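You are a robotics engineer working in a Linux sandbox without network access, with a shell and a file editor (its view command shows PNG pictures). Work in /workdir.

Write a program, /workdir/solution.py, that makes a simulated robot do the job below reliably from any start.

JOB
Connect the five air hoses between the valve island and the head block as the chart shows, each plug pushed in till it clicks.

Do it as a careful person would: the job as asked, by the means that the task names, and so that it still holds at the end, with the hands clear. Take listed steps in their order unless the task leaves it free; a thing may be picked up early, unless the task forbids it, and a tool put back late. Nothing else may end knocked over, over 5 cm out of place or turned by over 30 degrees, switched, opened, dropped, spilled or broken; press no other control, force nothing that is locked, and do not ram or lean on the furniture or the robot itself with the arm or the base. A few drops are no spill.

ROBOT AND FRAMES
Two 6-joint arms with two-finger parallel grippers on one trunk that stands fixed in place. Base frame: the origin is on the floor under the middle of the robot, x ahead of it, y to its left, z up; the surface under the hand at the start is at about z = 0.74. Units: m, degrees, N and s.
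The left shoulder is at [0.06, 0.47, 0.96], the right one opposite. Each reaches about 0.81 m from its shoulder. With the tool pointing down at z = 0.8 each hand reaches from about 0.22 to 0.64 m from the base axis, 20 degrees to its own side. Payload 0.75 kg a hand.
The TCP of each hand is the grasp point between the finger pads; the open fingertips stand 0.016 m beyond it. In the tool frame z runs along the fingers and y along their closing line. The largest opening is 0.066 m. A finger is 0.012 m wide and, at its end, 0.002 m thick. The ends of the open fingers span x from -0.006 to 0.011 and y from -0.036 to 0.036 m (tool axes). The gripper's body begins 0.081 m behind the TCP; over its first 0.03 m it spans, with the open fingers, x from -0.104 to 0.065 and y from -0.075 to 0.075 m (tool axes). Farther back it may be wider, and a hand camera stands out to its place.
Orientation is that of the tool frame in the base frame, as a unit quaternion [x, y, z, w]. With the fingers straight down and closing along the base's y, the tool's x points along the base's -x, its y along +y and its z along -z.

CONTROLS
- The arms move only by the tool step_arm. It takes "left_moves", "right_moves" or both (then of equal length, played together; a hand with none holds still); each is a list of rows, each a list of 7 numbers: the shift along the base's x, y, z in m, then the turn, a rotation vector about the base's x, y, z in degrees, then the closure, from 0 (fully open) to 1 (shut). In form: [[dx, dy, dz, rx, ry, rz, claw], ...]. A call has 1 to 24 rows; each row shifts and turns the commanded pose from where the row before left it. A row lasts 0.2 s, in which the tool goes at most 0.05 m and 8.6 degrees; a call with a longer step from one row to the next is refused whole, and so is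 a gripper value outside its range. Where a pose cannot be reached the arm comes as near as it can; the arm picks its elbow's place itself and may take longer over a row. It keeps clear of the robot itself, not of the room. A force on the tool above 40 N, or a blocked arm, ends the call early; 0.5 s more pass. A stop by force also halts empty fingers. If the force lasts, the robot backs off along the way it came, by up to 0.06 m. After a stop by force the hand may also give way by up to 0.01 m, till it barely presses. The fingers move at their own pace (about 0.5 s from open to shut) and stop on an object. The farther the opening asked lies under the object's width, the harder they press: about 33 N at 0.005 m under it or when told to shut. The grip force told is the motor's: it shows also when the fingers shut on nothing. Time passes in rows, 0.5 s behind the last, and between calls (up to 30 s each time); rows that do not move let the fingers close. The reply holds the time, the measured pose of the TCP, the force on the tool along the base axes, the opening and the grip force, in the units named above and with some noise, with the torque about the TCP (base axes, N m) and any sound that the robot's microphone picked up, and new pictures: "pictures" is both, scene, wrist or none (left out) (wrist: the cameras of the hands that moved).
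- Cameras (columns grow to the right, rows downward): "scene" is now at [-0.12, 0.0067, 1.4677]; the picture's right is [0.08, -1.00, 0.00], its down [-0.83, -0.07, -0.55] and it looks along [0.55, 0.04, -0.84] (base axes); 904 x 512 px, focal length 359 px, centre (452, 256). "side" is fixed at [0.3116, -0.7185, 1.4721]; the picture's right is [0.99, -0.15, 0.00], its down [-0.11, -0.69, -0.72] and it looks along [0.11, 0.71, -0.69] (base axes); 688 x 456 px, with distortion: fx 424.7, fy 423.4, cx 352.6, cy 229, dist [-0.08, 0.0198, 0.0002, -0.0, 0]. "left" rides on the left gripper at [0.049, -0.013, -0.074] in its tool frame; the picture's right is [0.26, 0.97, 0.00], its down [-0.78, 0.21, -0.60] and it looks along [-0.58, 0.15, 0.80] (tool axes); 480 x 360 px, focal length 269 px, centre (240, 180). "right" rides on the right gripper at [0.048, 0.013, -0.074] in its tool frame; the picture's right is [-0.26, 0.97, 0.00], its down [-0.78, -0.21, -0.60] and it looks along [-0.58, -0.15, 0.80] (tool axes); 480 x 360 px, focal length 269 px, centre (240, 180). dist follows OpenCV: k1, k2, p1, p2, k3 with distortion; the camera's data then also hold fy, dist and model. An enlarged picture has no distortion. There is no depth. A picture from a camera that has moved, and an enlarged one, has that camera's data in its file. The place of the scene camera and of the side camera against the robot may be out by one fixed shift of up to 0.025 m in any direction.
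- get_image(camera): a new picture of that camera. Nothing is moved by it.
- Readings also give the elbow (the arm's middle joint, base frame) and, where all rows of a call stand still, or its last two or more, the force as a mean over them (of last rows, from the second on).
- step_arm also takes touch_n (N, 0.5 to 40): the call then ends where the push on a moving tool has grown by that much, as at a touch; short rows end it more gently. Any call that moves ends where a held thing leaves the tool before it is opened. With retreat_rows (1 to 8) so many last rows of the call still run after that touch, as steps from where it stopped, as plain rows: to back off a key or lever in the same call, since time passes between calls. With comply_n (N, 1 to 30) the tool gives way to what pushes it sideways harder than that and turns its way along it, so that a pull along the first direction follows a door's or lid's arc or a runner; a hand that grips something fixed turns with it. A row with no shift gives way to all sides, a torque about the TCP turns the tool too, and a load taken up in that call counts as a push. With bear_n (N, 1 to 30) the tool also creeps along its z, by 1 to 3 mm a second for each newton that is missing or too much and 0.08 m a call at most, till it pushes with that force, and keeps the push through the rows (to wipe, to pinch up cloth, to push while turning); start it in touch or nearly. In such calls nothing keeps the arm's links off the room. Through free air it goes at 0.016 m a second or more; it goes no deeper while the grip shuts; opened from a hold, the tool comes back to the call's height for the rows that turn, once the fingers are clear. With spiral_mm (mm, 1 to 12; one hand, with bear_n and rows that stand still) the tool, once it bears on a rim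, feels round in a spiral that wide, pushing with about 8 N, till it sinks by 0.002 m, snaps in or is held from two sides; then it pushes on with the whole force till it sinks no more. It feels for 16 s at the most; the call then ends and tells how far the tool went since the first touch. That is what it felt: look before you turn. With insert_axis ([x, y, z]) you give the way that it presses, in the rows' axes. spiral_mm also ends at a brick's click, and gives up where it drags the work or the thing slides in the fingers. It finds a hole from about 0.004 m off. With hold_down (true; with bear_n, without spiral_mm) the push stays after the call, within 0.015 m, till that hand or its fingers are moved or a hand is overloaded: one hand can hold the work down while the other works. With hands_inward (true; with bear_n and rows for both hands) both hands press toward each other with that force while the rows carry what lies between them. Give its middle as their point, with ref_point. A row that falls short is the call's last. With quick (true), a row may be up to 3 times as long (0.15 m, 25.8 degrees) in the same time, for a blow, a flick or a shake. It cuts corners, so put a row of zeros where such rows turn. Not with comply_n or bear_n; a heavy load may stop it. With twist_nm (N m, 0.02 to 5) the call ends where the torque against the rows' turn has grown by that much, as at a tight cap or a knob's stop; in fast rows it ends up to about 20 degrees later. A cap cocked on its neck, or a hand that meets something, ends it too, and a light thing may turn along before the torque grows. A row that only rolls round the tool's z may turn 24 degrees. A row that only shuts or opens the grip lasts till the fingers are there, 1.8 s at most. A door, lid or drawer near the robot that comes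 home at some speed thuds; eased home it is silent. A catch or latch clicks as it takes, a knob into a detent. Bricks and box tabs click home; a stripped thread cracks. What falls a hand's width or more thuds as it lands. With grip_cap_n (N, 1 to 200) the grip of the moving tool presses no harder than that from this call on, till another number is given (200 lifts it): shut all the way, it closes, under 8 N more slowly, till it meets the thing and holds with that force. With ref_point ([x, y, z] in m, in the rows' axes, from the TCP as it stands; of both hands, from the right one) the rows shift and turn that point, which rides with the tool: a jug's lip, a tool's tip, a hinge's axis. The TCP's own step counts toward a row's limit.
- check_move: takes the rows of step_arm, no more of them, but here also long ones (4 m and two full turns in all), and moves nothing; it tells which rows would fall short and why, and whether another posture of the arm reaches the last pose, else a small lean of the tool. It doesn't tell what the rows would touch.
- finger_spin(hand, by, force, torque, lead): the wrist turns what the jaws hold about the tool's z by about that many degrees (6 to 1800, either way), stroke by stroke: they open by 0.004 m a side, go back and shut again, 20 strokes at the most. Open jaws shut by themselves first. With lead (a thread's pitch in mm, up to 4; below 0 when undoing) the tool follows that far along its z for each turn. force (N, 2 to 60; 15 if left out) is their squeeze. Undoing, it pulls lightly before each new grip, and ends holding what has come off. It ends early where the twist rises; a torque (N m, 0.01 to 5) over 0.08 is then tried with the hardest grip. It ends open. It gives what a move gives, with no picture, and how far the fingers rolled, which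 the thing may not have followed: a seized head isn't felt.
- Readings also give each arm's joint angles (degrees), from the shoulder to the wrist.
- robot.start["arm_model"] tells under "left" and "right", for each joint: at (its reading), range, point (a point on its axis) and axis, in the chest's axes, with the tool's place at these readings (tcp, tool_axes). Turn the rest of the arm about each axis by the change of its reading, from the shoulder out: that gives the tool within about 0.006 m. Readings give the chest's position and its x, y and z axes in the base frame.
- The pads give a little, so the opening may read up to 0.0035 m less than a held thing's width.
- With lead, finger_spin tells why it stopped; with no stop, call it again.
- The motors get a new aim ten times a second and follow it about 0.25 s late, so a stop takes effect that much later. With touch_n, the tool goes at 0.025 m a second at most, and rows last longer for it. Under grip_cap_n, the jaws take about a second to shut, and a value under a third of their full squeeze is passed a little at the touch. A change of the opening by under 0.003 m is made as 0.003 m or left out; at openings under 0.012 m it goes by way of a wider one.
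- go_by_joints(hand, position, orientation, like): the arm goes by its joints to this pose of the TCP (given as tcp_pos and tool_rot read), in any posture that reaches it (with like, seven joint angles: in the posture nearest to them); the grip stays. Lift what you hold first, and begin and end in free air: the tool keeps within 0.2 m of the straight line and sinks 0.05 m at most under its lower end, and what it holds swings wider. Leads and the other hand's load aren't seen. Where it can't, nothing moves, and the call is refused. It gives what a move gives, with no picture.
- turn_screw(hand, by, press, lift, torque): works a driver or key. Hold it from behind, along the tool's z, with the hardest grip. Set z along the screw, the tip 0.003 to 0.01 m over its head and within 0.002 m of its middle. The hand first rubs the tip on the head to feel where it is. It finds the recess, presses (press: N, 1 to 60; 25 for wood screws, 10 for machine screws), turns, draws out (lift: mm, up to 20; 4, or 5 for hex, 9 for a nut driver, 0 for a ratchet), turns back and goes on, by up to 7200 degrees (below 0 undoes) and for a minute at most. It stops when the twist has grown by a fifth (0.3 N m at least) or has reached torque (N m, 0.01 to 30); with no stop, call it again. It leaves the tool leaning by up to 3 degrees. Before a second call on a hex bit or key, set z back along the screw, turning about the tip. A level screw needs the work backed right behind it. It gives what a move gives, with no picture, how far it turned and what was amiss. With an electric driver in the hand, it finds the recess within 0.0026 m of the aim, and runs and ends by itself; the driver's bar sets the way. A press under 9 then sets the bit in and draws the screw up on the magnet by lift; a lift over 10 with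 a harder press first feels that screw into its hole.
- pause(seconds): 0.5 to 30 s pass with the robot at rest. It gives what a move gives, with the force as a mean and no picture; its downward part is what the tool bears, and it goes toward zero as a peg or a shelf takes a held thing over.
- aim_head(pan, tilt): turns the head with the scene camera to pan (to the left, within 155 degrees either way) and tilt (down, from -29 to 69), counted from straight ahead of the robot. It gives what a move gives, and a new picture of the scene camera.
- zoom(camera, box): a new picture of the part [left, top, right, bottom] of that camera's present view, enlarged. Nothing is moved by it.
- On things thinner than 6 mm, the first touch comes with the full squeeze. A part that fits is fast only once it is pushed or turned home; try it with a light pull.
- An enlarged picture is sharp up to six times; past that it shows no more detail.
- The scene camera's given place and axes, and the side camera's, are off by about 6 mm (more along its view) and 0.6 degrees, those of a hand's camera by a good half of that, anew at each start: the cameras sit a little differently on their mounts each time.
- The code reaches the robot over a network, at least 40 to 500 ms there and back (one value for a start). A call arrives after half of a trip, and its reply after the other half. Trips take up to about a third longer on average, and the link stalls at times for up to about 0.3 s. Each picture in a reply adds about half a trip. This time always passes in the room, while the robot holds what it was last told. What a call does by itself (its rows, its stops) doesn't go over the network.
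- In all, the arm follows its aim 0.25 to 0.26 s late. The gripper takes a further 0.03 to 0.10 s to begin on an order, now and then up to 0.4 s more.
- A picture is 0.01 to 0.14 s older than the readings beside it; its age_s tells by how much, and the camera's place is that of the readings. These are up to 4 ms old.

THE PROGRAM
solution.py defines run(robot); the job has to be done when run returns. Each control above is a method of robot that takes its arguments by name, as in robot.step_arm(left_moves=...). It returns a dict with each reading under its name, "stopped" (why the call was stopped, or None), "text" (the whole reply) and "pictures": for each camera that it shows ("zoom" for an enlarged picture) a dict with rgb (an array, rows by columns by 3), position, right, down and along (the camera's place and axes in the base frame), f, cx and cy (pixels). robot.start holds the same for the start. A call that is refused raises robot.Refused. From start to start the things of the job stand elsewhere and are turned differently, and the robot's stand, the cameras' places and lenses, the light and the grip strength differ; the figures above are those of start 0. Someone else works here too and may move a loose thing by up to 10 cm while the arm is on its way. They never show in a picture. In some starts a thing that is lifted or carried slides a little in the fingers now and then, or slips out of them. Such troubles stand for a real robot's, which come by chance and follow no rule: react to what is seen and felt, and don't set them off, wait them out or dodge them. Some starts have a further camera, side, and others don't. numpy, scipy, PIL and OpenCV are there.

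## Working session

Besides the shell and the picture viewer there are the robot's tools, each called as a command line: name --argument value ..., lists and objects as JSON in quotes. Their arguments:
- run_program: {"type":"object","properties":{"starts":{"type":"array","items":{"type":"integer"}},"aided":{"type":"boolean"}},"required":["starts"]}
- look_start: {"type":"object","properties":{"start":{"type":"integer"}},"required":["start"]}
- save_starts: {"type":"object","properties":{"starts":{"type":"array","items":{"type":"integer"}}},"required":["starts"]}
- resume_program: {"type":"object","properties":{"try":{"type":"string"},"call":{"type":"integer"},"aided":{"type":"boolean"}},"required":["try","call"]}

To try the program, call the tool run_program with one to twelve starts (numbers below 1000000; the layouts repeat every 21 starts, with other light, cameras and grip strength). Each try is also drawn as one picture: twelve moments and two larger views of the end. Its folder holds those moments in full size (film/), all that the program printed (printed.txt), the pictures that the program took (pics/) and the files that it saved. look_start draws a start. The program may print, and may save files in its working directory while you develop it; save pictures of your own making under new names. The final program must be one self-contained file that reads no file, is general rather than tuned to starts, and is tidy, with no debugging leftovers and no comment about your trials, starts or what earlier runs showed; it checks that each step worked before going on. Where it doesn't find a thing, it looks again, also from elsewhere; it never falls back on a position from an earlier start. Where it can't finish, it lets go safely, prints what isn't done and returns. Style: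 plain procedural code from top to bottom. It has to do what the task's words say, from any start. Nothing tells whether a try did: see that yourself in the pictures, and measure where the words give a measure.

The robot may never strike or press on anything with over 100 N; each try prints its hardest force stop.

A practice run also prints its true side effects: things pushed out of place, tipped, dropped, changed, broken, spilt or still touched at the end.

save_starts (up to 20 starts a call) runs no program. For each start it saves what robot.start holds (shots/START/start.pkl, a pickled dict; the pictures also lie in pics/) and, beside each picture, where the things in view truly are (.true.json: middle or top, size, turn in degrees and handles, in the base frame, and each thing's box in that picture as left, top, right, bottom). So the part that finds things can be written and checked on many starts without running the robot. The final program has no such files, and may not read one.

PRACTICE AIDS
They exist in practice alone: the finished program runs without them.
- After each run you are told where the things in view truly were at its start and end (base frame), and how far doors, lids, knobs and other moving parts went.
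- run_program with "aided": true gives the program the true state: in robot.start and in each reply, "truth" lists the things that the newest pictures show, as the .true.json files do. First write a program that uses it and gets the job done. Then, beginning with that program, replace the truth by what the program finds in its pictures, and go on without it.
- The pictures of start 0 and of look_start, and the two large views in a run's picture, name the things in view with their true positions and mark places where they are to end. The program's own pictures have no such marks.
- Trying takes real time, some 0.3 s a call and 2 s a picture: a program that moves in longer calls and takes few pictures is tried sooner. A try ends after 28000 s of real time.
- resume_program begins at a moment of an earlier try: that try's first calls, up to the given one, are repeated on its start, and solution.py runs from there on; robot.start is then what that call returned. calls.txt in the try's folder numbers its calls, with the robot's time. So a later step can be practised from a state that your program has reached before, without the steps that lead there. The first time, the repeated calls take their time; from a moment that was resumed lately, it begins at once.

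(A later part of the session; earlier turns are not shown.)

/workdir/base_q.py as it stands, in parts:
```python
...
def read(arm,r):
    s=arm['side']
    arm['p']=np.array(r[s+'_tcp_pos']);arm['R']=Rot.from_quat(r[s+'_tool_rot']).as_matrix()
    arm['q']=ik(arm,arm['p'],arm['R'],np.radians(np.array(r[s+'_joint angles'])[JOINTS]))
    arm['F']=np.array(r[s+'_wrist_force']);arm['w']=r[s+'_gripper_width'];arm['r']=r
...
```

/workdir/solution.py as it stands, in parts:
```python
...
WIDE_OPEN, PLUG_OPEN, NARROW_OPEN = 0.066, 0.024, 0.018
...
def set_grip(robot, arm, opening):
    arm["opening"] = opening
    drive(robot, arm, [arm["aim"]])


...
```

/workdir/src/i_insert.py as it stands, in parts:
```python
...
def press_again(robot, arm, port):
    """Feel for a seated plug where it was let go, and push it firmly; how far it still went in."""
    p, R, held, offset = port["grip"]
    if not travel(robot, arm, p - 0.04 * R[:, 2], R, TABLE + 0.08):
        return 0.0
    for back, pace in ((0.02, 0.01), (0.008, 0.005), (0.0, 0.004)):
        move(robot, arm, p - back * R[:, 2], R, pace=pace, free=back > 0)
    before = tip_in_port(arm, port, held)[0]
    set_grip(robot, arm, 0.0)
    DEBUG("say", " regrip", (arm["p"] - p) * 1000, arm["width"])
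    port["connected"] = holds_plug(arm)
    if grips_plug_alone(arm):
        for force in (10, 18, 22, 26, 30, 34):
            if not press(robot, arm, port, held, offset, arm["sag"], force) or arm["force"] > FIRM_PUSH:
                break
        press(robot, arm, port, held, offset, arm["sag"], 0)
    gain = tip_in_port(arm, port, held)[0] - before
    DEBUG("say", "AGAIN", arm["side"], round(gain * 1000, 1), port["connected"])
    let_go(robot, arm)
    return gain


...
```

```bash
cd /workdir; cat src/c_scene.py src/d_chart.py src/e_fit.py
```

```text
# ---------------------------------------------------------------- finding things in pictures

def sample(image, pixels):
    flat = (pixels - 0.5).reshape(len(pixels), -1, 2).astype(np.float32)
    values = cv2.remap(image, flat, None, cv2.INTER_LINEAR, borderMode=cv2.BORDER_REPLICATE)
    return values.reshape(pixels.shape[:-1] + image.shape[2:])


def plane_view(pic, middle, across, down, half_size, step=0.001):
    """A plane as seen square on: its picture, the point behind each pixel, and where it is in view."""
    columns, rows = (np.arange(-half, half + step / 2, step) for half in half_size)
    points = middle + columns[None, :, None] * across + rows[:, None, None] * down
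    pixels = project(pic, points)
    scale = np.linalg.norm(project(pic, middle + step * across) - project(pic, middle))
    image = cv2.GaussianBlur(pic["rgb"].astype(np.float32), (0, 0), min(3.0, 0.3 + 0.3 * scale))
    in_view = ((pixels > 0) & (pixels < pic["rgb"].shape[1::-1])).all(axis=-1)
    return sample(image, pixels), points, in_view


def white_of(rgb):
    """The colour of the bright, plain surface that fills most of a picture."""
    pixels = rgb.reshape(-1, 3)[::7].astype(np.float32)
    level = pixels.min(axis=1)
    low, high = np.percentile(level, (70, 90))
    return np.median(pixels[(level >= low) & (level <= high)], axis=0) + 1


def paint(image, colour):
    """How much each pixel of a white-balanced picture has this colour, from 0 to 1."""
    tint = np.float32(TINTS[colour]) - np.float32(np.mean(TINTS[colour]))
    chroma = image - image.mean(axis=-1, keepdims=True)
    along = chroma @ unit(tint)
    aside = np.linalg.norm(chroma - along[..., None] * unit(tint), axis=-1)
    share = (along - aside) / np.linalg.norm(tint) / (0.4 + 0.6 * image.mean(axis=-1) / np.mean(TINTS[colour]))
    return ramp(share, 0.2, 0.55)


def ring_response(image, colour):
    """High at the middle of a coloured port ring, in a view with 1 mm pixels."""
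    tint = unit(np.float32(TINTS[colour]) - np.float32(np.mean(TINTS[colour])))
    chroma = np.log(image + 15) @ tint
    rows, columns = np.mgrid[-13:14, -13:14]
    radius = np.hypot(rows, columns)

    def mean_over(zone):
        return cv2.filter2D(chroma, -1, (zone / zone.sum()).astype(np.float32))

    ring = (radius > 5.5) & (radius < 8)
    quarters = (rows > abs(columns), -rows > abs(columns), columns >= abs(rows), -columns >= abs(rows))
    steps = [mean_over(ring & part) - mean_over((radius > 10) & (radius < 13) & part) for part in quarters]
    outer = np.sort(steps, axis=0)[:3].mean(axis=0)
    return np.minimum(outer, mean_over(ring) - mean_over(radius < 3.5))


def find_port_row(pic, colour, middle, down, half_size):
    """Five rings in a row, searched in a plane: their middles from left to right, and how clear the faintest is."""
    image, points, in_view = plane_view(pic, middle, -Y, down, half_size)
    response = cv2.GaussianBlur(ring_response(image, colour) * in_view, (0, 0), 0.8)
    tops = np.argwhere(response == cv2.dilate(response, np.ones((21, 21))))
    tops = tops[np.argsort(-response[tuple(tops.T)])[:16]]
    places, strengths = points[tuple(tops.T)], response[tuple(tops.T)]
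    best, row = 0.0, None
    for left, right in itertools.permutations(places, 2):
        if abs(left[1] - right[1] - 4 * PORT_PITCH) < PORT_PITCH and abs((left - right) @ down) < 0.06:
            misses = np.linalg.norm(np.linspace(left, right, 5)[:, None] - places, axis=-1)
            nearest = misses.argmin(axis=1)
            if misses.min(axis=1).max() < 0.008 and strengths[nearest].min() > best:
                best, row = strengths[nearest].min(), places[nearest]
    return row, float(best)


def hidden_by(solid, eye, points):
    """Which points a solid hides from the eye."""
    eye, points = ((places - solid["middle"]) @ solid["frame"] for places in (eye, points))
    passes = (solid["box"][:, None, None] - eye) / (points - eye + 1e-9)
    enters, leaves = passes.min(axis=0).max(axis=-1), passes.max(axis=0).min(axis=-1)
    return np.maximum(enters, 0) < np.minimum(leaves, 1)


def disc(size):
    return cv2.getStructuringElement(cv2.MORPH_ELLIPSE, (size, size))


def black_paint(image):
    """How much each pixel of a white-balanced plan is black plastic, which is darker than a shadow or shines violet."""
    red, green, blue = np.moveaxis(image, -1, 0)
    ground = cv2.morphologyEx(green, cv2.MORPH_CLOSE, disc(27)) + 0.01
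    sheen = np.clip((red + blue) / 2 - green, 0, 0.08)
    vivid = cv2.dilate(np.ptp(image, axis=-1), np.ones((3, 3)))
    return ramp((green - 4 * sheen) / ground, 0.56, 0.4) * ramp(vivid / ground, 0.28, 0.18) * (ground > 0.4)


def hose_map(pic, middle, half_size, solids):
    """A plan of the table round middle with 1 mm pixels: for each colour, where hoses and plugs of it show."""
    image, points, in_view = plane_view(pic, middle, X, Y, half_size)
    for solid in solids:
        in_view &= ~hidden_by(solid, pic["position"], points)
    near = np.linalg.norm((points - middle)[..., :2] / half_size, axis=-1) < 0.6
    balanced = image / white_of(image[near & in_view] if (near & in_view).sum() > 500 else pic["rgb"])
    masks = {"black": black_paint(balanced), **{colour: paint(balanced, colour) for colour in TINTS}}
    return {"points": points, **{colour: (mask * in_view).astype(np.float32) for colour, mask in masks.items()}}


def other_hoses(plan, colour):
    return np.max([plan[other] for other in COLOURS if other != colour], axis=0)


def zone_mean(mask, spots, along, aside, slope=0.0):
    """The mean of a mask over a strip (mm) that rides on each spot (column, row, angle)."""
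    a, b = (grid.ravel() for grid in np.meshgrid(np.linspace(*along, abs(along[1] - along[0]) // 2 + 1), aside))
    b = b + slope * (a - along[1])
    cos, sin = np.cos(spots[:, 2:]), np.sin(spots[:, 2:])
    pixels = np.stack([spots[:, :1] + a * cos - b * sin, spots[:, 1:2] + a * sin + b * cos], axis=-1)
    return sample(mask, pixels + 0.5).mean(axis=1)


def clutter_at(plan, plug, half_width):
    """The share that other hoses cover of a strip so many mm to each side of a plug's body."""
    spot = np.r_[1000 * (plug["centre"] - plan["points"][0, 0])[:2], bearing(plug["frame"][:, 0])]
    aside = np.arange(-half_width, half_width + 1)
    return float(zone_mean(ramp(other_hoses(plan, plug["colour"]), 0.6, 1), spot[None], (-11, 9), aside)[0])


def plug_likeness(masks, spots):
    """How like a plug each spot is: a body of the right size, a bare ferrule, a hose behind it and none ahead."""
    own, maybe, thin, wide = masks
    body = np.mean([zone_mean(maybe, spots, (-10, 10), (side,)) ** 0.5 for side in (-5, 0, 5)], axis=0) ** 2
    body *= np.minimum(zone_mean(own, spots, (-10, 10), (-5, 0, 5)) / 0.6, 1)
    flanks = [zone_mean(own, spots, (-12, 12), (side * 12, side * 15)) for side in (-1, 1)]
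    slopes = np.linspace(-0.4, 0.4, 5)
    behind = np.max([zone_mean(thin, spots, (-39, -23), (0,), slope) for slope in slopes], axis=0)
    ahead = np.max([zone_mean(wide, spots, (39, 25), (0,), slope) for slope in slopes], axis=0)
    bare = 1 - 0.55 * ahead - 0.3 * zone_mean(own, spots, (-18, -16), (-3, 0, 3))
    return body * bare * (1 - 0.7 * np.min(flanks, axis=0) - 0.2 * np.max(flanks, axis=0)) * (0.5 + 0.5 * behind)


def find_plugs(plan, colour):
    """The plugs of this colour on a plan, the clearest first."""
    own = plan[colour]
    maybe = np.maximum(own, 0.5 * np.max([plan[other] for other in TINTS], axis=0))
    thin = cv2.dilate(own - cv2.morphologyEx(own, cv2.MORPH_OPEN, disc(11)), np.ones((3, 3)))
    masks = own, maybe, thin, cv2.dilate(own, np.ones((7, 7)))
    blobs = cv2.GaussianBlur(own, (0, 0), 4) - cv2.GaussianBlur(own, (0, 0), 16)
    shifts = np.stack(np.meshgrid(np.arange(-6, 7, 2), np.arange(-6, 7, 2), np.radians(np.arange(0, 360, 6))), -1)
    plugs = []
    while blobs.max() > 0.25 and len(plugs) < 24:
        row, column = np.unravel_index(blobs.argmax(), blobs.shape)
        cv2.circle(blobs, (int(column), int(row)), 12, 0, -1)
        spots = shifts.reshape(-1, 3) + (column, row, 0)
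        scores = plug_likeness(masks, spots)
        best = spots[scores.argmax()]
        centre = plan["points"][0, 0] + np.r_[best[:2] / 1000, 0] - heading(best[2]) * BODY_MIDDLE
        plugs.append({"colour": colour, "centre": centre, "frame": level_frame(best[2]), "score": float(scores.max())})
    plugs.sort(key=lambda plug: -plug["score"])
    return [plug for i, plug in enumerate(plugs) if plug["score"] > FAINTEST_PLUG
            and all(distance(plug["centre"], other["centre"]) > 0.02 for other in plugs[:i])]


def find_holds(plan, colour):
    """Places on a plan where this hose can be pinched, each given like a plug that lies along it."""
    own = plan[colour]
    _, parts, stats, _ = cv2.connectedComponentsWithStats((own > 0.5).astype(np.uint8))
    long_parts = np.hypot(stats[:, cv2.CC_STAT_WIDTH], stats[:, cv2.CC_STAT_HEIGHT]) > 30
    clutter = cv2.GaussianBlur(other_hoses(plan, colour), (0, 0), 7)
    middle = cv2.GaussianBlur(own, (0, 0), 1.5)
    ridge = (middle > 0.6) & (middle > cv2.dilate(middle, np.ones((3, 3))) - 0.05)
    holds = []
    for row, column in np.argwhere(long_parts[parts] & ridge & (clutter < 0.25)):
        centre = plan["points"][row, column]
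        moments = cv2.moments(cv2.getRectSubPix(own, (19, 19), (float(column), float(row))) * disc(19))
        if 50 < moments["m00"] < 130 and all(distance(centre, hold["centre"]) > 0.008 for hold in holds):
            yaw = np.arctan2(2 * moments["mu11"], moments["mu20"] - moments["mu02"]) / 2
            holds.append({"colour": colour, "centre": centre, "frame": level_frame(yaw), "clutter": clutter[row, column]})
    return holds


# ---------------------------------------------------------------- reading the chart

def find_bar(mask):
    """The left and right end of the largest straight, slender bar in a mask, or None."""
    solid = cv2.morphologyEx((mask > 0.5).astype(np.uint8), cv2.MORPH_OPEN, np.ones((6, 6)))
    outlines = cv2.findContours(solid, cv2.RETR_EXTERNAL, cv2.CHAIN_APPROX_NONE)[0]
    for outline in sorted(outlines, key=cv2.contourArea, reverse=True):
        box = cv2.minAreaRect(outline)
        thickness, length = sorted(box[1])
        if length > max(100, 12 * thickness) and cv2.contourArea(outline) > 0.7 * thickness * length:
            points = cv2.boxPoints(box)
            return points[np.argsort(points[:, 0])].reshape(2, 2, 2).mean(axis=1) + 0.5
    return None


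def lettering(image, light_on_dark):
    """The writing in a patch, cut to its bounds and brought to one size, for comparison."""
    grey = image.mean(axis=-1) * (1 if light_on_dark else -1)
    ground, peak = np.percentile(grey, (30, 95))
    ink = np.clip((grey - ground) / max(peak - ground, 1e-3), 0, 1).astype(np.float32)
    strokes = cv2.morphologyEx((ink > 0.5).astype(np.uint8), cv2.MORPH_OPEN, np.ones((3, 3)))
    count, parts, stats, _ = cv2.connectedComponentsWithStats(strokes)
    rim = np.unique(np.r_[parts[0], parts[-1]])
    keep = [i for i in range(1, count) if i not in rim and stats[i, cv2.CC_STAT_HEIGHT] > 0.15 * len(ink)]
    if not keep:
        return np.zeros(64 * 24)
    left, top, width, height = cv2.boundingRect(np.isin(parts, keep).astype(np.uint8))
    shape = cv2.resize(ink[top:top + height, left:left + width], (64, 24), interpolation=cv2.INTER_AREA)
    shape = cv2.GaussianBlur(shape, (0, 0), 1.2).ravel()
    return unit(shape - shape.mean())


def port_labels(pic, ports, light_on_dark):
    along = unit(ports[-1] - ports[0])
    patches = [plane_view(pic, port + 0.0235 * Z, along, -Z, (0.021, 0.0135), 0.00025)[0] for port in ports]
    return np.array([lettering(patch, light_on_dark) for patch in patches])


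def read_chart(pic, labels):
    """For each hose colour, the port of each block whose label the chart shows; None if it is unclear."""
    image = pic["rgb"].astype(np.float32)
    balanced = cv2.GaussianBlur(image, (0, 0), 1) / white_of(image)
    bars = [find_bar(paint(balanced, colour)) for colour in TINTS]
    if any(bar is None for bar in bars):
        return None
    heights = np.mean(bars, axis=1)[:, 1]
    gaps = np.diff(np.sort(heights))
    lines = np.r_[0, np.cumsum(np.round(gaps / max(gaps.min(), 1)))][np.argsort(np.argsort(heights))].tolist()
    grid = np.float32([(end, line) for line in lines for end in (0, 1)])
    warp = cv2.findHomography(grid, np.reshape(bars, (-1, 2)))[0]
    if warp is None or max(lines) > 4:
        return None

    def patch(source, start, end, line, half_height):
        places = np.meshgrid(np.arange(start, end, 0.004), line + np.arange(-half_height, half_height, 0.016))
        return sample(source, cv2.perspectiveTransform(np.stack(places, axis=-1), warp))

    free = [line for line in range(int(max(lines)) - 4, 5) if line not in lines]
    lines.append(min(free, key=lambda line: patch(balanced, 0.05, 0.95, line, 0.05).mean()))
    plan = {colour: {} for colour in COLOURS}
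    for block, span in (("valve", (-0.25, -0.03)), ("head", (1.01, 1.6))):
        written = np.array([lettering(patch(image, *span, line - 0.1, 0.46), block == "valve") for line in lines])
        likeness = written @ labels[block].T
        rows, ports = linear_sum_assignment(-likeness)
        if np.sort(likeness[rows, ports])[1] < 0.5:
            return None
        for colour, port in zip(COLOURS, ports):
            plan[colour][block] = int(port)
    return plan


# ---------------------------------------------------------------- measuring with edge models

def edge_strength(pic, image, edges, gap):
    ends = project(pic, edges).astype(np.float32)
    run = ends[..., 1, :] - ends[..., 0, :]
    across = (unit(run)[..., ::-1] * np.float32([gap, -gap]))[..., None, :]
    line = ends[..., :1, :] + np.float32([0.125, 0.375, 0.625, 0.875])[:, None] * run[..., None, :]
    step = (sample(image, line + across) - sample(image, line - across)).mean(axis=-2)
    return np.log1p(np.linalg.norm(step, axis=-1) / 0.15)


def outline_score(pic, outline, place, frame):
    """How clear a model's edges are in a picture."""
    image = cv2.GaussianBlur(np.log(pic["rgb"].astype(np.float32) + 15), (0, 0), 0.72)
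    edges, weights = outline((pic["position"] - place) @ frame)
    return float(edge_strength(pic, image, place + edges[None] @ frame.T, 1.2)[0] @ weights / weights.sum())


def fit_outline(pic, outline, place, frame, shifts, turns, first_gap):
    """Move a model till its edges lie on the picture's: its place, its frame and how clear the edges are.

    The rows of shifts and turns tell how far it may be off; first_gap tells that across the view.
    """
    random = np.random.default_rng(0)
    image = np.log(pic["rgb"].astype(np.float32) + 15)
    spread = block_diag(shifts, turns)
    mean, cover = np.zeros(len(spread)), np.eye(len(spread))
    count = 1200
    for gap in np.geomspace(max(2.0, first_gap * pic["f"] / distance(pic["position"], place)), 1.2, 6):
        soft = cv2.GaussianBlur(image, (0, 0), 0.6 * gap)
        for _ in range(3):
            step = mean @ spread
            edges, weights = outline((pic["position"] - place - step[:3]) @ turn(step[3:]) @ frame)
            trials = random.multivariate_normal(mean, cover, count)
            steps = trials @ spread
            points = edges.reshape(-1, 3) @ (turn(steps[:, 3:]) @ frame).transpose(0, 2, 1) + steps[:, None, :3]
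            strength = edge_strength(pic, soft, place + points.reshape(count, -1, 2, 3), gap)
            best = trials[np.argsort(0.05 * (trials ** 2).sum(axis=1) - strength @ weights)[:40]]
            cover = 0.75 * (best - mean).T @ (best - mean) / len(best) + 0.25 * cover
            mean, count = best.mean(axis=0), 300
    step = mean @ spread
    place, frame = place + step[:3], turn(step[3:]) @ frame
    return place, frame, outline_score(pic, outline, place, frame)


def view_shifts(pic, place, across, deep):
    """Shifts of a thing across the line of sight and along it."""
    return frame_along(sight(pic, place), pic["right"]).T * np.array([[deep], [across], [across]])


def round_x(along, radius, angle):
    along, radius, angle = np.broadcast_arrays(along, radius, angle)
    return np.stack([along, radius * np.cos(angle), radius * np.sin(angle)], axis=-1)


def edge_model(*groups):
    """Edges and their weights, from groups of starts, ends and weights."""
    edges = np.concatenate([np.stack([start, end], axis=1) for start, end, _ in groups])
    weights = np.concatenate([np.broadcast_to(weight, len(start)) for start, _, weight in groups])
    return edges[weights > 0], weights[weights > 0]


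def plug_outline(eye):
    """The edges of a plug that show from eye: the eight-sided body, the ferrule behind it and the stem."""
    start = np.radians(22.5 + 45 * np.arange(8))
    end = start + np.pi / 4
    view = np.arctan2(eye[2], eye[1])
    facing = np.cos(start + np.pi / 8 - view)
    seen = facing * np.hypot(eye[1], eye[2]) > PLUG_REST
    ridge = 1.0 * (seen | np.roll(seen, 1))
    from_behind = eye[0] < 0
    flanks = view + np.array([-1.5, 1.5])
    arc = view + np.radians([-80, -40, 0, 40])
    rear, middle, front = (round_x(x, PLUG_RADIUS, start) for x in (BODY_REAR + 0.0006, -0.002, BODY_FRONT))
    return edge_model(
        (rear, middle, ridge),
        (middle, front, ridge),
        (front, round_x(BODY_FRONT, PLUG_RADIUS, end), 1.5 * seen),
        (rear, round_x(BODY_REAR + 0.0006, PLUG_RADIUS, end), 1.0 * (seen | from_behind & (facing > -0.6))),
        (round_x(BODY_REAR, 0.0051, flanks), round_x(-0.022, 0.0042, flanks), 0.7),
        (round_x(BODY_REAR, 0.0052, arc), round_x(BODY_REAR, 0.0052, arc + np.radians(40)), 0.7 * from_behind),
        (round_x(0.017, 0.003, flanks), round_x(0.020, 0.003, flanks), 0.5))


def finger_outline(_eye):
    """The edges of the wide open fingers, in the tool's frame."""
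    steps = np.arange(4)[:, None]
    rear = np.array([0.0085, 0.036, 0.016]) + steps * np.array([0.00195, 0.0024, -0.008])
    front = np.array([-0.001, 0.033, 0.016]) + steps * np.array([-0.0022, 0.0004, -0.008])
    tip = np.linspace([0.0085, 0.033, 0.016], front[0], 3)
    lines = [line * [1, side, 1] for line in (rear, front, tip) for side in (1, -1)]
    return edge_model(*((line[:-1], line[1:], 1.0) for line in lines))


def find_ring(pic, colour, place, frame, reach):
    """The middle of the port ring within reach of place, on the plane of the face, and how clear it is."""
    image, points, in_view = plane_view(pic, place, -frame[:, 1], -frame[:, 2], (reach + 0.013, reach + 0.013))
    response = cv2.GaussianBlur(ring_response(image, colour), (0, 0), 0.7)
    response *= in_view & (np.linalg.norm(points - place, axis=-1) < reach)
    spot = np.unravel_index(response.argmax(), response.shape)
    return points[spot], float(response[spot])


def ring_sights(pic, chroma, place, frame, window):
    """The lines of sight to points on a ring's outer and inner edge, each looked for within a window, and their radii."""
    angles = np.radians(np.arange(0, 360, 9))
    offsets = np.linspace(-window, window, 31)
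    sights, radii = [], []
    for radius, sign in zip(RING_RADII, (-1, 1)):
        points = place + round_x(0.0, radius + offsets, angles[:, None]) @ frame.T
        rise = sign * np.gradient(sample(chroma, project(pic, points)), axis=1)
        peaks = rise.max(axis=1)
        near_peak = abs(np.arange(len(offsets)) - rise.argmax(axis=1)[:, None]) <= 6
        weights = np.maximum(rise - 0.5 * peaks[:, None], 0) * near_peak + 1e-9
        clear = peaks > max(0.5 * np.percentile(peaks, 80), 0)
        edge = np.average(points, axis=1, weights=np.broadcast_to(weights[..., None], points.shape))
        sights.append(sight(pic, edge[clear]))
        radii += [radius] * int(clear.sum())
    return np.vstack(sights), np.array(radii)


def fit_rings(pic, colour, place, frame, offsets, doubt):
    """Fit rings at these offsets along a face: the face's place and frame, and the share of their edges that fit.

    doubt is the angle by which the frame may be off.
    """
    tint = np.float32(TINTS[colour]) - np.float32(np.mean(TINTS[colour]))
    chroma = cv2.GaussianBlur(pic["rgb"].astype(np.float32) @ tint, (0, 0), 1.0)
    step = np.zeros(7)
    for window, noise in ((0.0025, 0.0004), (0.0013, 0.00015), (0.0009, 0.00008)):
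        turned = turn(step[3:6]) @ frame
        finds = [ring_sights(pic, chroma, place + step[:3] + offset * turned[:, 1], turned, window) for offset in offsets]
        sights, radii = (np.concatenate(part) for part in zip(*finds))
        middles = np.repeat(offsets, [len(find[1]) for find in finds])

        def misses(step):
            axes = turn(step[3:6]) @ frame
            eye, rays = (pic["position"] - place - step[:3]) @ axes, sights @ axes
            hits = eye - rays * (eye[0] / rays[:, :1])
            miss = np.hypot(hits[:, 1] - middles, hits[:, 2]) - radii - step[6] * np.sign(radii - np.mean(RING_RADII))
            return np.arcsinh(2 * np.tanh(miss / noise / 2))

        def costs(step):
            return np.r_[misses(step), step[:3] / 0.005, step[3:6] / doubt, step[6] / 0.0002]

        step = least_squares(costs, step, x_scale=[0.001] * 3 + [0.01] * 3 + [0.0001]).x
    DEBUG("rings", pic=pic, start=(place, frame), step=step, offsets=offsets, doubt=doubt, colour=colour)
    return place + step[:3], turn(step[3:6]) @ frame, float((abs(misses(step)) < 1.2).sum() / (80 * len(offsets)))
```

```bash
cd /workdir; python3 - <<'E'
p='src/i_insert.py'; s=open(p).read()
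s=s.replace('''    p, R, held, offset = port["grip"]
    if not travel''','''    p, R, held, offset = port["grip"]
    set_grip(robot, arm, PLUG_OPEN)
    if not travel''')
open(p,'w').write(s)
E
python3 build.py dev MAX_T=2400; grep -n '"clicked"\|"connected"\|looks_bare' solution.py
```

```text
564:        "clicked": False,
617:    arm["clicked"] |= any(sound in reply.get("text", "") for sound in ("snap", "click"))
829:                "connected": False, "tries": 0}
848:            for block in site["blocks"].values() for port in block["ports"] if port["connected"]]
867:    return [block for block, port in site["hoses"][colour].items() if not port["connected"]]
875:    return [port["place"] for port in site["hoses"][colour].values() if port["connected"]]
904:            port["looks_bare"] = ring > 0.65 * bare
1298:    lead, arm["clicked"] = arm["sag"] + arm["slack"], False
1302:        if arm["clicked"] or not through or not holds_plug(arm) or force >= 7 and depth < 0.003:
1324:        if arm["clicked"]:
1346:    port["connected"] = holds_plug(arm)
1353:    DEBUG("say", "AGAIN", arm["side"], round(gain * 1000, 1), port["connected"])
1363:            for _ in range(3 if finished or port["looks_bare"] else 0):
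1364:                if not port["connected"] or press_again(robot, arm, port) < 0.002:
1411:        port["connected"] = fit and arm is own and not too_early and plug_in(robot, arm, port, held)
1412:        if not port["connected"]:
1414:    DEBUG("done" if port["connected"] else "say", end["colour"], end["block"], port["tries"])
```

run_program --starts '[93,98,99,100,101,102,103,105,106,107,108,109]' --aided false

```text
start 93: the program ran to its end; ended at 1171 s after 742 calls; force stops 2, the hardest at 40 N; side effects: none; picture: runs/020_start93/film.png
truly, at the start (base frame, m): red hose middle [0.342, -0.022, 0.743]; red plug middle [0.344, 0.235, 0.747], turned -1.0 degrees; red plug middle [0.335, -0.279, 0.747], turned -1.0 degrees; blue hose middle [0.479, -0.042, 0.743]; blue plug middle [0.498, 0.214, 0.747], turned -4.0 degrees; blue plug middle [0.463, -0.298, 0.747], turned -4.0 degrees; yellow hose middle [0.229, -0.1, 0.743]; yellow plug middle [0.218, 0.156, 0.747], turned 3.0 degrees; yellow plug middle [0.24, -0.357, 0.747], turned 3.0 degrees; green hose middle [0.408, 0.032, 0.743]; green plug middle [0.428, 0.288, 0.747], turned -5.0 degrees; green plug middle [0.387, -0.224, 0.747], turned -5.0 degrees; black hose middle [0.289, 0.034, 0.743]; black plug middle [0.304, 0.29, 0.747], turned -4.0 degrees; black plug middle [0.268, -0.222, 0.747], turned -4.0 degrees; splitter cube middle [0.505, -0.39, 0.752], turned -90.0 degrees
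truly, at the end (base frame, m): red hose middle [0.404, 0.033, 0.763]; red plug middle [0.52, 0.176, 0.78], turned -91.0 degrees; red plug middle [0.52, -0.11, 0.78], turned 88.0 degrees; blue hose middle [0.398, 0.009, 0.759]; blue plug middle [0.52, 0.134, 0.78], turned 89.0 degrees; blue plug middle [0.52, -0.068, 0.78], turned 91.0 degrees; yellow hose middle [0.415, -0.068, 0.76]; yellow plug middle [0.52, 0.092, 0.78], turned -90.0 degrees; yellow plug middle [0.52, -0.236, 0.78], turned 91.0 degrees; green hose middle [0.404, -0.031, 0.761]; green plug middle [0.52, 0.05, 0.78], turned -91.0 degrees; green plug middle [0.52, -0.152, 0.78], turned -90.0 degrees; black hose middle [0.401, -0.076, 0.759]; black plug middle [0.52, 0.008, 0.78], turned -90.0 degrees; black plug middle [0.52, -0.194, 0.78], turned 91.0 degrees; cube seat middle [0.505, -0.465, 0.753], turned -90.0 degrees
All five hoses are connected.
ends 10 t 1170.7 real 2984 cpu 185

start 98: the program ran to its end; ended at 1279 s after 703 calls; force stops 0; side effects: none; picture: runs/020_start98/film.png
truly, at the start (base frame, m): red hose middle [0.354, -0.094, 0.746]; red plug middle [0.331, 0.161, 0.747], turned 0.0 degrees; red plug middle [0.402, -0.346, 0.747], turned -167.0 degrees; blue hose middle [0.484, 0.003, 0.743]; blue plug middle [0.494, 0.26, 0.747], turned -2.0 degrees; blue plug middle [0.476, -0.254, 0.747], turned -2.0 degrees; yellow hose middle [0.215, 0.012, 0.743]; yellow plug middle [0.215, 0.269, 0.747], turned 0.0 degrees; yellow plug middle [0.214, -0.245, 0.747], turned 0.0 degrees; green hose middle [0.429, -0.109, 0.743]; green plug middle [0.465, 0.146, 0.747], turned -9.0 degrees; green plug middle [0.364, -0.356, 0.747], turned -22.0 degrees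; black hose middle [0.354, -0.022, 0.743]; black plug middle [0.353, 0.235, 0.747], turned 2.0 degrees; black plug middle [0.362, -0.279, 0.747], turned 2.0 degrees; splitter cube middle [0.505, -0.39, 0.752], turned -90.0 degrees
truly, at the end (base frame, m): red hose middle [0.414, 0.005, 0.764]; red plug middle [0.52, 0.176, 0.78], turned -90.0 degrees; red plug middle [0.52, -0.11, 0.78], turned -91.0 degrees; blue hose middle [0.414, -0.008, 0.762]; blue plug middle [0.52, 0.134, 0.78], turned -91.0 degrees; blue plug middle [0.52, -0.068, 0.78], turned 88.0 degrees; yellow hose middle [0.415, -0.061, 0.761]; yellow plug middle [0.52, 0.092, 0.78], turned -91.0 degrees; yellow plug middle [0.52, -0.236, 0.78], turned -90.0 degrees; green hose middle [0.4, -0.033, 0.757]; green plug middle [0.52, 0.05, 0.78], turned -89.0 degrees; green plug middle [0.52, -0.152, 0.78], turned -92.0 degrees; black hose middle [0.406, -0.059, 0.762]; black plug middle [0.52, 0.008, 0.78], turned -90.0 degrees; black plug middle [0.52, -0.194, 0.78], turned -89.0 degrees; cube seat middle [0.505, -0.465, 0.753], turned -90.0 degrees
All five hoses are connected.
ends 10 t 1279.3 real 3172 cpu 212

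start 99: the program ran to its end; ended at 1030 s after 646 calls; force stops 0; side effects: none; picture: runs/020_start99/film.png
truly, at the start (base frame, m): red hose middle [0.346, 0.003, 0.743]; red plug middle [0.341, 0.26, 0.747], turned 1.0 degrees; red plug middle [0.347, -0.254, 0.747], turned 1.0 degrees; blue hose middle [0.473, 0.009, 0.743]; blue plug middle [0.502, 0.265, 0.747], turned -6.0 degrees; blue plug middle [0.448, -0.246, 0.747], turned -6.0 degrees; yellow hose middle [0.283, -0.089, 0.743]; yellow plug middle [0.236, 0.163, 0.747], turned 11.0 degrees; yellow plug middle [0.334, -0.341, 0.747], turned 10.0 degrees; green hose middle [0.424, -0.067, 0.743]; green plug middle [0.462, 0.187, 0.747], turned -9.0 degrees; green plug middle [0.385, -0.321, 0.747], turned -9.0 degrees; black hose middle [0.281, 0.055, 0.744]; black plug middle [0.248, 0.309, 0.747], turned 6.0 degrees; black plug middle [0.29, -0.201, 0.747], turned -9.0 degrees; splitter cube middle [0.505, -0.34, 0.752], turned -90.0 degrees
truly, at the end (base frame, m): red hose middle [0.409, 0.062, 0.761]; red plug middle [0.52, 0.226, 0.78], turned -91.0 degrees; red plug middle [0.52, -0.06, 0.78], turned 89.0 degrees; blue hose middle [0.406, 0.062, 0.762]; blue plug middle [0.52, 0.184, 0.78], turned -90.0 degrees; blue plug middle [0.52, -0.018, 0.78], turned 85.0 degrees; yellow hose middle [0.414, -0.018, 0.762]; yellow plug middle [0.52, 0.142, 0.78], turned -89.0 degrees; yellow plug middle [0.52, -0.186, 0.78], turned 89.0 degrees; green hose middle [0.401, 0.024, 0.758]; green plug middle [0.52, 0.1, 0.78], turned -90.0 degrees; green plug middle [0.52, -0.102, 0.78], turned 89.0 degrees; black hose middle [0.404, -0.012, 0.761]; black plug middle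 [0.52, 0.058, 0.78], turned -90.0 degrees; black plug middle [0.52, -0.144, 0.78], turned 90.0 degrees; cube seat middle [0.505, -0.415, 0.753], turned -90.0 degrees
All five hoses are connected.
ends 10 t 1030.3 real 2853 cpu 194

start 100: the program ran to its end; ended at 968 s after 592 calls; force stops 0; side effects: none; picture: runs/020_start100/film.png
truly, at the start (base frame, m): red hose middle [0.338, 0.031, 0.743]; red plug middle [0.329, 0.288, 0.747], turned 2.0 degrees; red plug middle [0.344, -0.226, 0.747], turned 2.0 degrees; blue hose middle [0.481, 0.044, 0.743]; blue plug middle [0.508, 0.3, 0.747], turned -6.0 degrees; blue plug middle [0.456, -0.212, 0.747], turned -6.0 degrees; yellow hose middle [0.242, 0.061, 0.743]; yellow plug middle [0.241, 0.318, 0.747], turned 0.0 degrees; yellow plug middle [0.242, -0.196, 0.747], turned 0.0 degrees; green hose middle [0.401, -0.013, 0.743]; green plug middle [0.407, 0.244, 0.747], turned -1.0 degrees; green plug middle [0.395, -0.27, 0.747], turned -1.0 degrees; black hose middle [0.32, -0.06, 0.743]; black plug middle [0.311, 0.197, 0.747], turned 2.0 degrees; black plug middle [0.325, -0.317, 0.747], turned 2.0 degrees; splitter cube middle [0.505, -0.34, 0.752], turned -90.0 degrees
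truly, at the end (base frame, m): red hose middle [0.405, 0.075, 0.764]; red plug middle [0.52, 0.226, 0.78], turned -91.0 degrees; red plug middle [0.52, -0.06, 0.78], turned 89.0 degrees; blue hose middle [0.399, 0.059, 0.759]; blue plug middle [0.52, 0.184, 0.78], turned -90.0 degrees; blue plug middle [0.52, -0.018, 0.78], turned 90.0 degrees; yellow hose middle [0.414, -0.018, 0.762]; yellow plug middle [0.52, 0.142, 0.78], turned -91.0 degrees; yellow plug middle [0.52, -0.186, 0.78], turned 90.0 degrees; green hose middle [0.396, 0.0, 0.76]; green plug middle [0.52, 0.1, 0.78], turned -91.0 degrees; green plug middle [0.52, -0.102, 0.78], turned 89.0 degrees; black hose middle [0.407, -0.005, 0.766]; black plug middle [0.52, 0.058, 0.78], turned -90.0 degrees; black plug middle [0.52, -0.144, 0.78], turned 89.0 degrees; cube seat middle [0.505, -0.415, 0.753], turned -90.0 degrees
All five hoses are connected.
ends 10 t 968.1 real 2542 cpu 157

start 101: the program ran to its end; ended at 1418 s after 760 calls; force stops 0; side effects: none; picture: runs/020_start101/film.png
truly, at the start (base frame, m): red hose middle [0.276, 0.086, 0.744]; red plug middle [0.301, 0.34, 0.747], turned -4.0 degrees; red plug middle [0.197, -0.154, 0.747], turned -32.0 degrees; blue hose middle [0.437, 0.038, 0.743]; blue plug middle [0.451, 0.294, 0.747], turned -3.0 degrees; blue plug middle [0.427, -0.219, 0.747], turned -3.0 degrees; yellow hose middle [0.249, -0.042, 0.743]; yellow plug middle [0.221, 0.214, 0.747], turned 6.0 degrees; yellow plug middle [0.276, -0.297, 0.747], turned 5.0 degrees; green hose middle [0.493, 0.061, 0.743]; green plug middle [0.503, 0.318, 0.747], turned -2.0 degrees; green plug middle [0.483, -0.195, 0.747], turned -2.0 degrees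; black hose middle [0.357, 0.081, 0.743]; black plug middle [0.351, 0.338, 0.747], turned 1.0 degrees; black plug middle [0.359, -0.176, 0.747], turned 1.0 degrees; splitter cube middle [0.505, -0.34, 0.752], turned -90.0 degrees
truly, at the end (base frame, m): red hose middle [0.404, 0.093, 0.761]; red plug middle [0.52, 0.226, 0.78], turned -90.0 degrees; red plug middle [0.52, -0.06, 0.78], turned 88.0 degrees; blue hose middle [0.403, 0.058, 0.757]; blue plug middle [0.52, 0.184, 0.78], turned -91.0 degrees; blue plug middle [0.52, -0.018, 0.78], turned 90.0 degrees; yellow hose middle [0.413, -0.02, 0.763]; yellow plug middle [0.52, 0.142, 0.78], turned -90.0 degrees; yellow plug middle [0.52, -0.186, 0.78], turned 90.0 degrees; green hose middle [0.399, 0.024, 0.757]; green plug middle [0.52, 0.1, 0.78], turned -89.0 degrees; green plug middle [0.52, -0.102, 0.78], turned 90.0 degrees; black hose middle [0.397, -0.026, 0.76]; black plug middle [0.52, 0.058, 0.78], turned -90.0 degrees; black plug middle [0.52, -0.144, 0.78], turned 89.0 degrees; cube seat middle [0.505, -0.415, 0.753], turned -90.0 degrees
All five hoses are connected.
ends 10 t 1417.8 real 3289 cpu 214

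start 102: the program ran to its end; ended at 1104 s after 632 calls; force stops 0; side effects: none; picture: runs/020_start102/film.png
truly, at the start (base frame, m): red hose middle [0.341, -0.014, 0.743]; red plug middle [0.338, 0.243, 0.747], turned 0.0 degrees; red plug middle [0.34, -0.271, 0.747], turned 0.0 degrees; blue hose middle [0.477, -0.077, 0.743]; blue plug middle [0.435, 0.177, 0.747], turned 10.0 degrees; blue plug middle [0.522, -0.33, 0.747], turned 10.0 degrees; yellow hose middle [0.244, -0.125, 0.743]; yellow plug middle [0.23, 0.132, 0.747], turned 3.0 degrees; yellow plug middle [0.257, -0.382, 0.747], turned 3.0 degrees; green hose middle [0.404, -0.039, 0.743]; green plug middle [0.375, 0.216, 0.747], turned 6.0 degrees; green plug middle [0.432, -0.295, 0.747], turned 6.0 degrees; black hose middle [0.277, -0.033, 0.743]; black plug middle [0.278, 0.224, 0.747], turned -1.0 degrees; black plug middle [0.271, -0.29, 0.747], turned -1.0 degrees; splitter cube middle [0.505, -0.39, 0.752], turned -90.0 degrees
truly, at the end (base frame, m): red hose middle [0.404, 0.03, 0.765]; red plug middle [0.52, 0.176, 0.78], turned -90.0 degrees; red plug middle [0.52, -0.11, 0.78], turned 88.0 degrees; blue hose middle [0.405, -0.004, 0.761]; blue plug middle [0.52, 0.134, 0.78], turned -89.0 degrees; blue plug middle [0.52, -0.068, 0.78], turned 90.0 degrees; yellow hose middle [0.414, -0.069, 0.761]; yellow plug middle [0.52, 0.092, 0.78], turned -91.0 degrees; yellow plug middle [0.52, -0.236, 0.78], turned 90.0 degrees; green hose middle [0.403, -0.047, 0.759]; green plug middle [0.52, 0.05, 0.78], turned -92.0 degrees; green plug middle [0.52, -0.152, 0.78], turned -89.0 degrees; black hose middle [0.401, -0.072, 0.758]; black plug middle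 [0.52, 0.008, 0.78], turned -91.0 degrees; black plug middle [0.52, -0.194, 0.78], turned 90.0 degrees; cube seat middle [0.505, -0.465, 0.753], turned -90.0 degrees
All five hoses are connected.
ends 10 t 1103.8 real 2784 cpu 188

start 103: the program ran to its end; ended at 1236 s after 660 calls; force stops 1, the hardest at 40 N; side effects: none; picture: runs/020_start103/film.png
truly, at the start (base frame, m): red hose middle [0.331, -0.097, 0.743]; red plug middle [0.318, 0.16, 0.747], turned 2.0 degrees; red plug middle [0.34, -0.354, 0.747], turned 2.0 degrees; blue hose middle [0.455, 0.029, 0.743]; blue plug middle [0.49, 0.283, 0.747], turned -7.0 degrees; blue plug middle [0.423, -0.226, 0.747], turned -7.0 degrees; yellow hose middle [0.221, 0.006, 0.743]; yellow plug middle [0.227, 0.263, 0.747], turned -1.0 degrees; yellow plug middle [0.216, -0.251, 0.747], turned -1.0 degrees; green hose middle [0.394, -0.024, 0.743]; green plug middle [0.412, 0.233, 0.747], turned -4.0 degrees; green plug middle [0.375, -0.28, 0.747], turned -4.0 degrees; black hose middle [0.293, -0.009, 0.743]; black plug middle [0.281, 0.248, 0.747], turned 2.0 degrees; black plug middle [0.301, -0.266, 0.747], turned 2.0 degrees
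truly, at the end (base frame, m): red hose middle [0.41, 0.011, 0.764]; red plug middle [0.52, 0.176, 0.78], turned -90.0 degrees; red plug middle [0.52, -0.11, 0.78], turned 89.0 degrees; blue hose middle [0.402, 0.006, 0.758]; blue plug middle [0.52, 0.134, 0.78], turned -90.0 degrees; blue plug middle [0.52, -0.068, 0.78], turned 90.0 degrees; yellow hose middle [0.412, -0.072, 0.767]; yellow plug middle [0.52, 0.092, 0.78], turned -90.0 degrees; yellow plug middle [0.52, -0.236, 0.78], turned -90.0 degrees; green hose middle [0.396, -0.05, 0.757]; green plug middle [0.52, 0.05, 0.78], turned -91.0 degrees; green plug middle [0.52, -0.152, 0.78], turned -90.0 degrees; black hose middle [0.402, -0.062, 0.764]; black plug middle [0.52, 0.008, 0.78], turned -89.0 degrees; black plug middle [0.52, -0.194, 0.78], turned -90.0 degrees; cube seat middle [0.505, -0.465, 0.753], turned -90.0 degrees
All five hoses are connected.
ends 10 t 1235.5 real 2972 cpu 193

start 105: the program ran to its end; ended at 1238 s after 644 calls; force stops 1, the hardest at 40 N; side effects: none; picture: runs/020_start105/film.png
truly, at the start (base frame, m): red hose middle [0.395, -0.145, 0.743]; red plug middle [0.379, 0.11, 0.747], turned -4.0 degrees; red plug middle [0.428, -0.4, 0.747], turned 9.0 degrees; blue hose middle [0.485, 0.017, 0.743]; blue plug middle [0.542, 0.267, 0.747], turned -13.0 degrees; blue plug middle [0.43, -0.234, 0.747], turned -18.0 degrees; yellow hose middle [0.243, 0.028, 0.743]; yellow plug middle [0.246, 0.285, 0.747], turned -1.0 degrees; yellow plug middle [0.239, -0.228, 0.747], turned -1.0 degrees; green hose middle [0.431, -0.064, 0.743]; green plug middle [0.384, 0.189, 0.747], turned 8.0 degrees; green plug middle [0.488, -0.314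, 0.747], turned 13.0 degrees; black hose middle [0.334, 0.021, 0.743]; black plug middle [0.372, 0.275, 0.747], turned -16.0 degrees; black plug middle [0.298, -0.233, 0.747], turned -9.0 degrees; splitter cube middle [0.505, -0.39, 0.752], turned -90.0 degrees
truly, at the end (base frame, m): red hose middle [0.406, 0.026, 0.76]; red plug middle [0.52, 0.176, 0.78], turned -90.0 degrees; red plug middle [0.52, -0.11, 0.78], turned 88.0 degrees; blue hose middle [0.395, 0.044, 0.759]; blue plug middle [0.52, 0.134, 0.78], turned -91.0 degrees; blue plug middle [0.52, -0.068, 0.78], turned 90.0 degrees; yellow hose middle [0.413, -0.07, 0.763]; yellow plug middle [0.52, 0.092, 0.78], turned -90.0 degrees; yellow plug middle [0.52, -0.236, 0.78], turned -90.0 degrees; green hose middle [0.396, -0.055, 0.758]; green plug middle [0.52, 0.05, 0.78], turned -90.0 degrees; green plug middle [0.52, -0.152, 0.78], turned 90.0 degrees; black hose middle [0.393, -0.087, 0.762]; black plug middle [0.52, 0.008, 0.78], turned -90.0 degrees; black plug middle [0.52, -0.194, 0.78], turned -89.0 degrees; cube seat middle [0.505, -0.465, 0.753], turned -90.0 degrees
All five hoses are connected.
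ends 10 t 1237.8 real 2977 cpu 183

start 106: the program ran to its end; ended at 1228 s after 647 calls; force stops 0; side effects: none; picture: runs/020_start106/film.png
truly, at the start (base frame, m): red hose middle [0.35, -0.008, 0.743]; red plug middle [0.356, 0.249, 0.747], turned -2.0 degrees; red plug middle [0.339, -0.265, 0.747], turned -2.0 degrees; blue hose middle [0.458, 0.119, 0.743]; blue plug middle [0.428, 0.374, 0.747], turned 7.0 degrees; blue plug middle [0.492, -0.136, 0.747], turned 7.0 degrees; yellow hose middle [0.245, 0.133, 0.743]; yellow plug middle [0.269, 0.388, 0.747], turned -5.0 degrees; yellow plug middle [0.221, -0.123, 0.747], turned -5.0 degrees; green hose middle [0.389, 0.055, 0.743]; green plug middle [0.397, 0.312, 0.747], turned -2.0 degrees; green plug middle [0.38, -0.202, 0.747], turned -2.0 degrees; black hose middle [0.281, 0.042, 0.743]; black plug middle [0.293, 0.299, 0.747], turned -3.0 degrees; black plug middle [0.265, -0.215, 0.747], turned -3.0 degrees
truly, at the end (base frame, m): red hose middle [0.404, 0.13, 0.764]; red plug middle [0.52, 0.276, 0.78], turned -90.0 degrees; red plug middle [0.52, -0.01, 0.78], turned 86.0 degrees; blue hose middle [0.426, 0.076, 0.759]; blue plug middle [0.52, 0.234, 0.78], turned -90.0 degrees; blue plug middle [0.52, 0.032, 0.78], turned -47.0 degrees; yellow hose middle [0.414, 0.036, 0.764]; yellow plug middle [0.52, 0.192, 0.78], turned -90.0 degrees; yellow plug middle [0.52, -0.136, 0.78], turned 90.0 degrees; green hose middle [0.401, 0.067, 0.759]; green plug middle [0.52, 0.15, 0.78], turned -91.0 degrees; green plug middle [0.52, -0.052, 0.78], turned -90.0 degrees; black hose middle [0.4, 0.036, 0.758]; black plug middle [0.52, 0.108, 0.78], turned -90.0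 degrees; black plug middle [0.52, -0.094, 0.78], turned 90.0 degrees; cube seat middle [0.505, -0.365, 0.753], turned -90.0 degrees
All five hoses are connected.
ends 10 t 1227.5 real 3046 cpu 182

start 107: the program ran to its end; ended at 934 s after 590 calls; force stops 2, the hardest at 40 N; side effects: none; picture: runs/020_start107/film.png
truly, at the start (base frame, m): red hose middle [0.337, -0.027, 0.743]; red plug middle [0.334, 0.229, 0.747], turned 0.0 degrees; red plug middle [0.337, -0.285, 0.747], turned 0.0 degrees; blue hose middle [0.441, -0.094, 0.743]; blue plug middle [0.438, 0.163, 0.747], turned 1.0 degrees; blue plug middle [0.448, -0.351, 0.747], turned 1.0 degrees; yellow hose middle [0.284, -0.141, 0.743]; yellow plug middle [0.259, 0.112, 0.747], turned 0.0 degrees; yellow plug middle [0.311, -0.394, 0.747], turned 2.0 degrees; green hose middle [0.403, -0.02, 0.743]; green plug middle [0.392, 0.237, 0.747], turned 2.0 degrees; green plug middle [0.413, -0.277, 0.747], turned 2.0 degrees; black hose middle [0.299, 0.016, 0.744]; black plug middle [0.29, 0.27, 0.747], turned -2.0 degrees; black plug middle [0.262, -0.232, 0.747], turned -24.0 degrees; splitter cube middle [0.505, -0.39, 0.752], turned -90.0 degrees
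truly, at the end (base frame, m): red hose middle [0.411, 0.009, 0.759]; red plug middle [0.52, 0.176, 0.78], turned -90.0 degrees; red plug middle [0.52, -0.11, 0.78], turned 90.0 degrees; blue hose middle [0.397, 0.011, 0.759]; blue plug middle [0.52, 0.134, 0.78], turned -90.0 degrees; blue plug middle [0.52, -0.068, 0.78], turned 90.0 degrees; yellow hose middle [0.415, -0.064, 0.764]; yellow plug middle [0.52, 0.092, 0.78], turned -90.0 degrees; yellow plug middle [0.52, -0.236, 0.78], turned 90.0 degrees; green hose middle [0.406, -0.039, 0.759]; green plug middle [0.52, 0.05, 0.78], turned -90.0 degrees; green plug middle [0.52, -0.152, 0.78], turned -90.0 degrees; black hose middle [0.402, -0.062, 0.76]; black plug middle [0.52, 0.008, 0.78], turned -89.0 degrees; black plug middle [0.52, -0.194, 0.78], turned 90.0 degrees; cube seat middle [0.505, -0.465, 0.753], turned -90.0 degrees
All five hoses are connected.
ends 10 t 933.6 real 2501 cpu 163

start 108: the program ran to its end; ended at 1142 s after 679 calls; force stops 2, the hardest at 40 N; side effects: none; picture: runs/020_start108/film.png
truly, at the start (base frame, m): red hose middle [0.355, -0.103, 0.743]; red plug middle [0.328, 0.153, 0.747], turned 6.0 degrees; red plug middle [0.379, -0.359, 0.747], turned 6.0 degrees; blue hose middle [0.453, -0.028, 0.744]; blue plug middle [0.461, 0.228, 0.747], turned -2.0 degrees; blue plug middle [0.443, -0.285, 0.747], turned -1.0 degrees; yellow hose middle [0.224, -0.006, 0.743]; yellow plug middle [0.223, 0.251, 0.747], turned 0.0 degrees; yellow plug middle [0.224, -0.263, 0.747], turned 0.0 degrees; green hose middle [0.428, -0.014, 0.743]; green plug middle [0.376, 0.237, 0.747], turned 12.0 degrees; green plug middle [0.484, -0.265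, 0.747], turned 12.0 degrees; black hose middle [0.284, 0.015, 0.743]; black plug middle [0.3, 0.271, 0.747], turned -4.0 degrees; black plug middle [0.264, -0.241, 0.747], turned -4.0 degrees
truly, at the end (base frame, m): red hose middle [0.412, 0.008, 0.763]; red plug middle [0.52, 0.176, 0.78], turned -90.0 degrees; red plug middle [0.52, -0.11, 0.78], turned 90.0 degrees; blue hose middle [0.404, 0.003, 0.757]; blue plug middle [0.52, 0.134, 0.78], turned -90.0 degrees; blue plug middle [0.52, -0.068, 0.78], turned 90.0 degrees; yellow hose middle [0.412, -0.072, 0.767]; yellow plug middle [0.52, 0.092, 0.78], turned -89.0 degrees; yellow plug middle [0.52, -0.236, 0.78], turned -90.0 degrees; green hose middle [0.404, -0.053, 0.762]; green plug middle [0.52, 0.05, 0.78], turned -90.0 degrees; green plug middle [0.52, -0.152, 0.78], turned -87.0 degrees; black hose middle [0.402, -0.066, 0.762]; black plug middle [0.52, 0.008, 0.78], turned -90.0 degrees; black plug middle [0.52, -0.194, 0.78], turned -89.0 degrees; cube seat middle [0.505, -0.465, 0.753], turned -90.0 degrees
All five hoses are connected.
ends 10 t 1142.1 real 2956 cpu 199

start 109: the program ran to its end; ended at 1125 s after 644 calls; force stops 1, the hardest at 40 N; side effects: none; picture: runs/020_start109/film.png
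truly, at the start (base frame, m): red hose middle [0.347, 0.033, 0.744]; red plug middle [0.371, 0.286, 0.747], turned -1.0 degrees; red plug middle [0.322, -0.219, 0.747], turned 6.0 degrees; blue hose middle [0.42, -0.079, 0.743]; blue plug middle [0.355, 0.165, 0.747], turned 22.0 degrees; blue plug middle [0.439, -0.335, 0.747], turned 1.0 degrees; yellow hose middle [0.234, -0.059, 0.743]; yellow plug middle [0.255, 0.197, 0.747], turned -5.0 degrees; yellow plug middle [0.213, -0.315, 0.747], turned -5.0 degrees; green hose middle [0.459, 0.022, 0.743]; green plug middle [0.421, 0.276, 0.747], turned 10.0 degrees; green plug middle [0.493, -0.232, 0.747], turned 8.0 degrees; black hose middle [0.346, -0.047, 0.743]; black plug middle [0.3, 0.206, 0.747], turned 8.0 degrees; black plug middle [0.389, -0.299, 0.747], turned 10.0 degrees
truly, at the end (base frame, m): red hose middle [0.407, 0.018, 0.761]; red plug middle [0.52, 0.176, 0.78], turned -90.0 degrees; red plug middle [0.52, -0.11, 0.78], turned 88.0 degrees; blue hose middle [0.408, 0.004, 0.769]; blue plug middle [0.52, 0.134, 0.78], turned -90.0 degrees; blue plug middle [0.52, -0.068, 0.78], turned 89.0 degrees; yellow hose middle [0.415, -0.069, 0.761]; yellow plug middle [0.52, 0.092, 0.78], turned -90.0 degrees; yellow plug middle [0.52, -0.236, 0.78], turned -89.0 degrees; green hose middle [0.407, -0.037, 0.759]; green plug middle [0.52, 0.05, 0.78], turned -90.0 degrees; green plug middle [0.52, -0.152, 0.78], turned 90.0 degrees; black hose middle [0.406, -0.066, 0.762]; black plug middle [0.52, 0.008, 0.78], turned -89.0 degrees; black plug middle [0.52, -0.194, 0.78], turned -89.0 degrees; cube seat middle [0.505, -0.465, 0.753], turned -90.0 degrees
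All five hoses are connected.
ends 10 t 1124.9 real 2806 cpu 187
```

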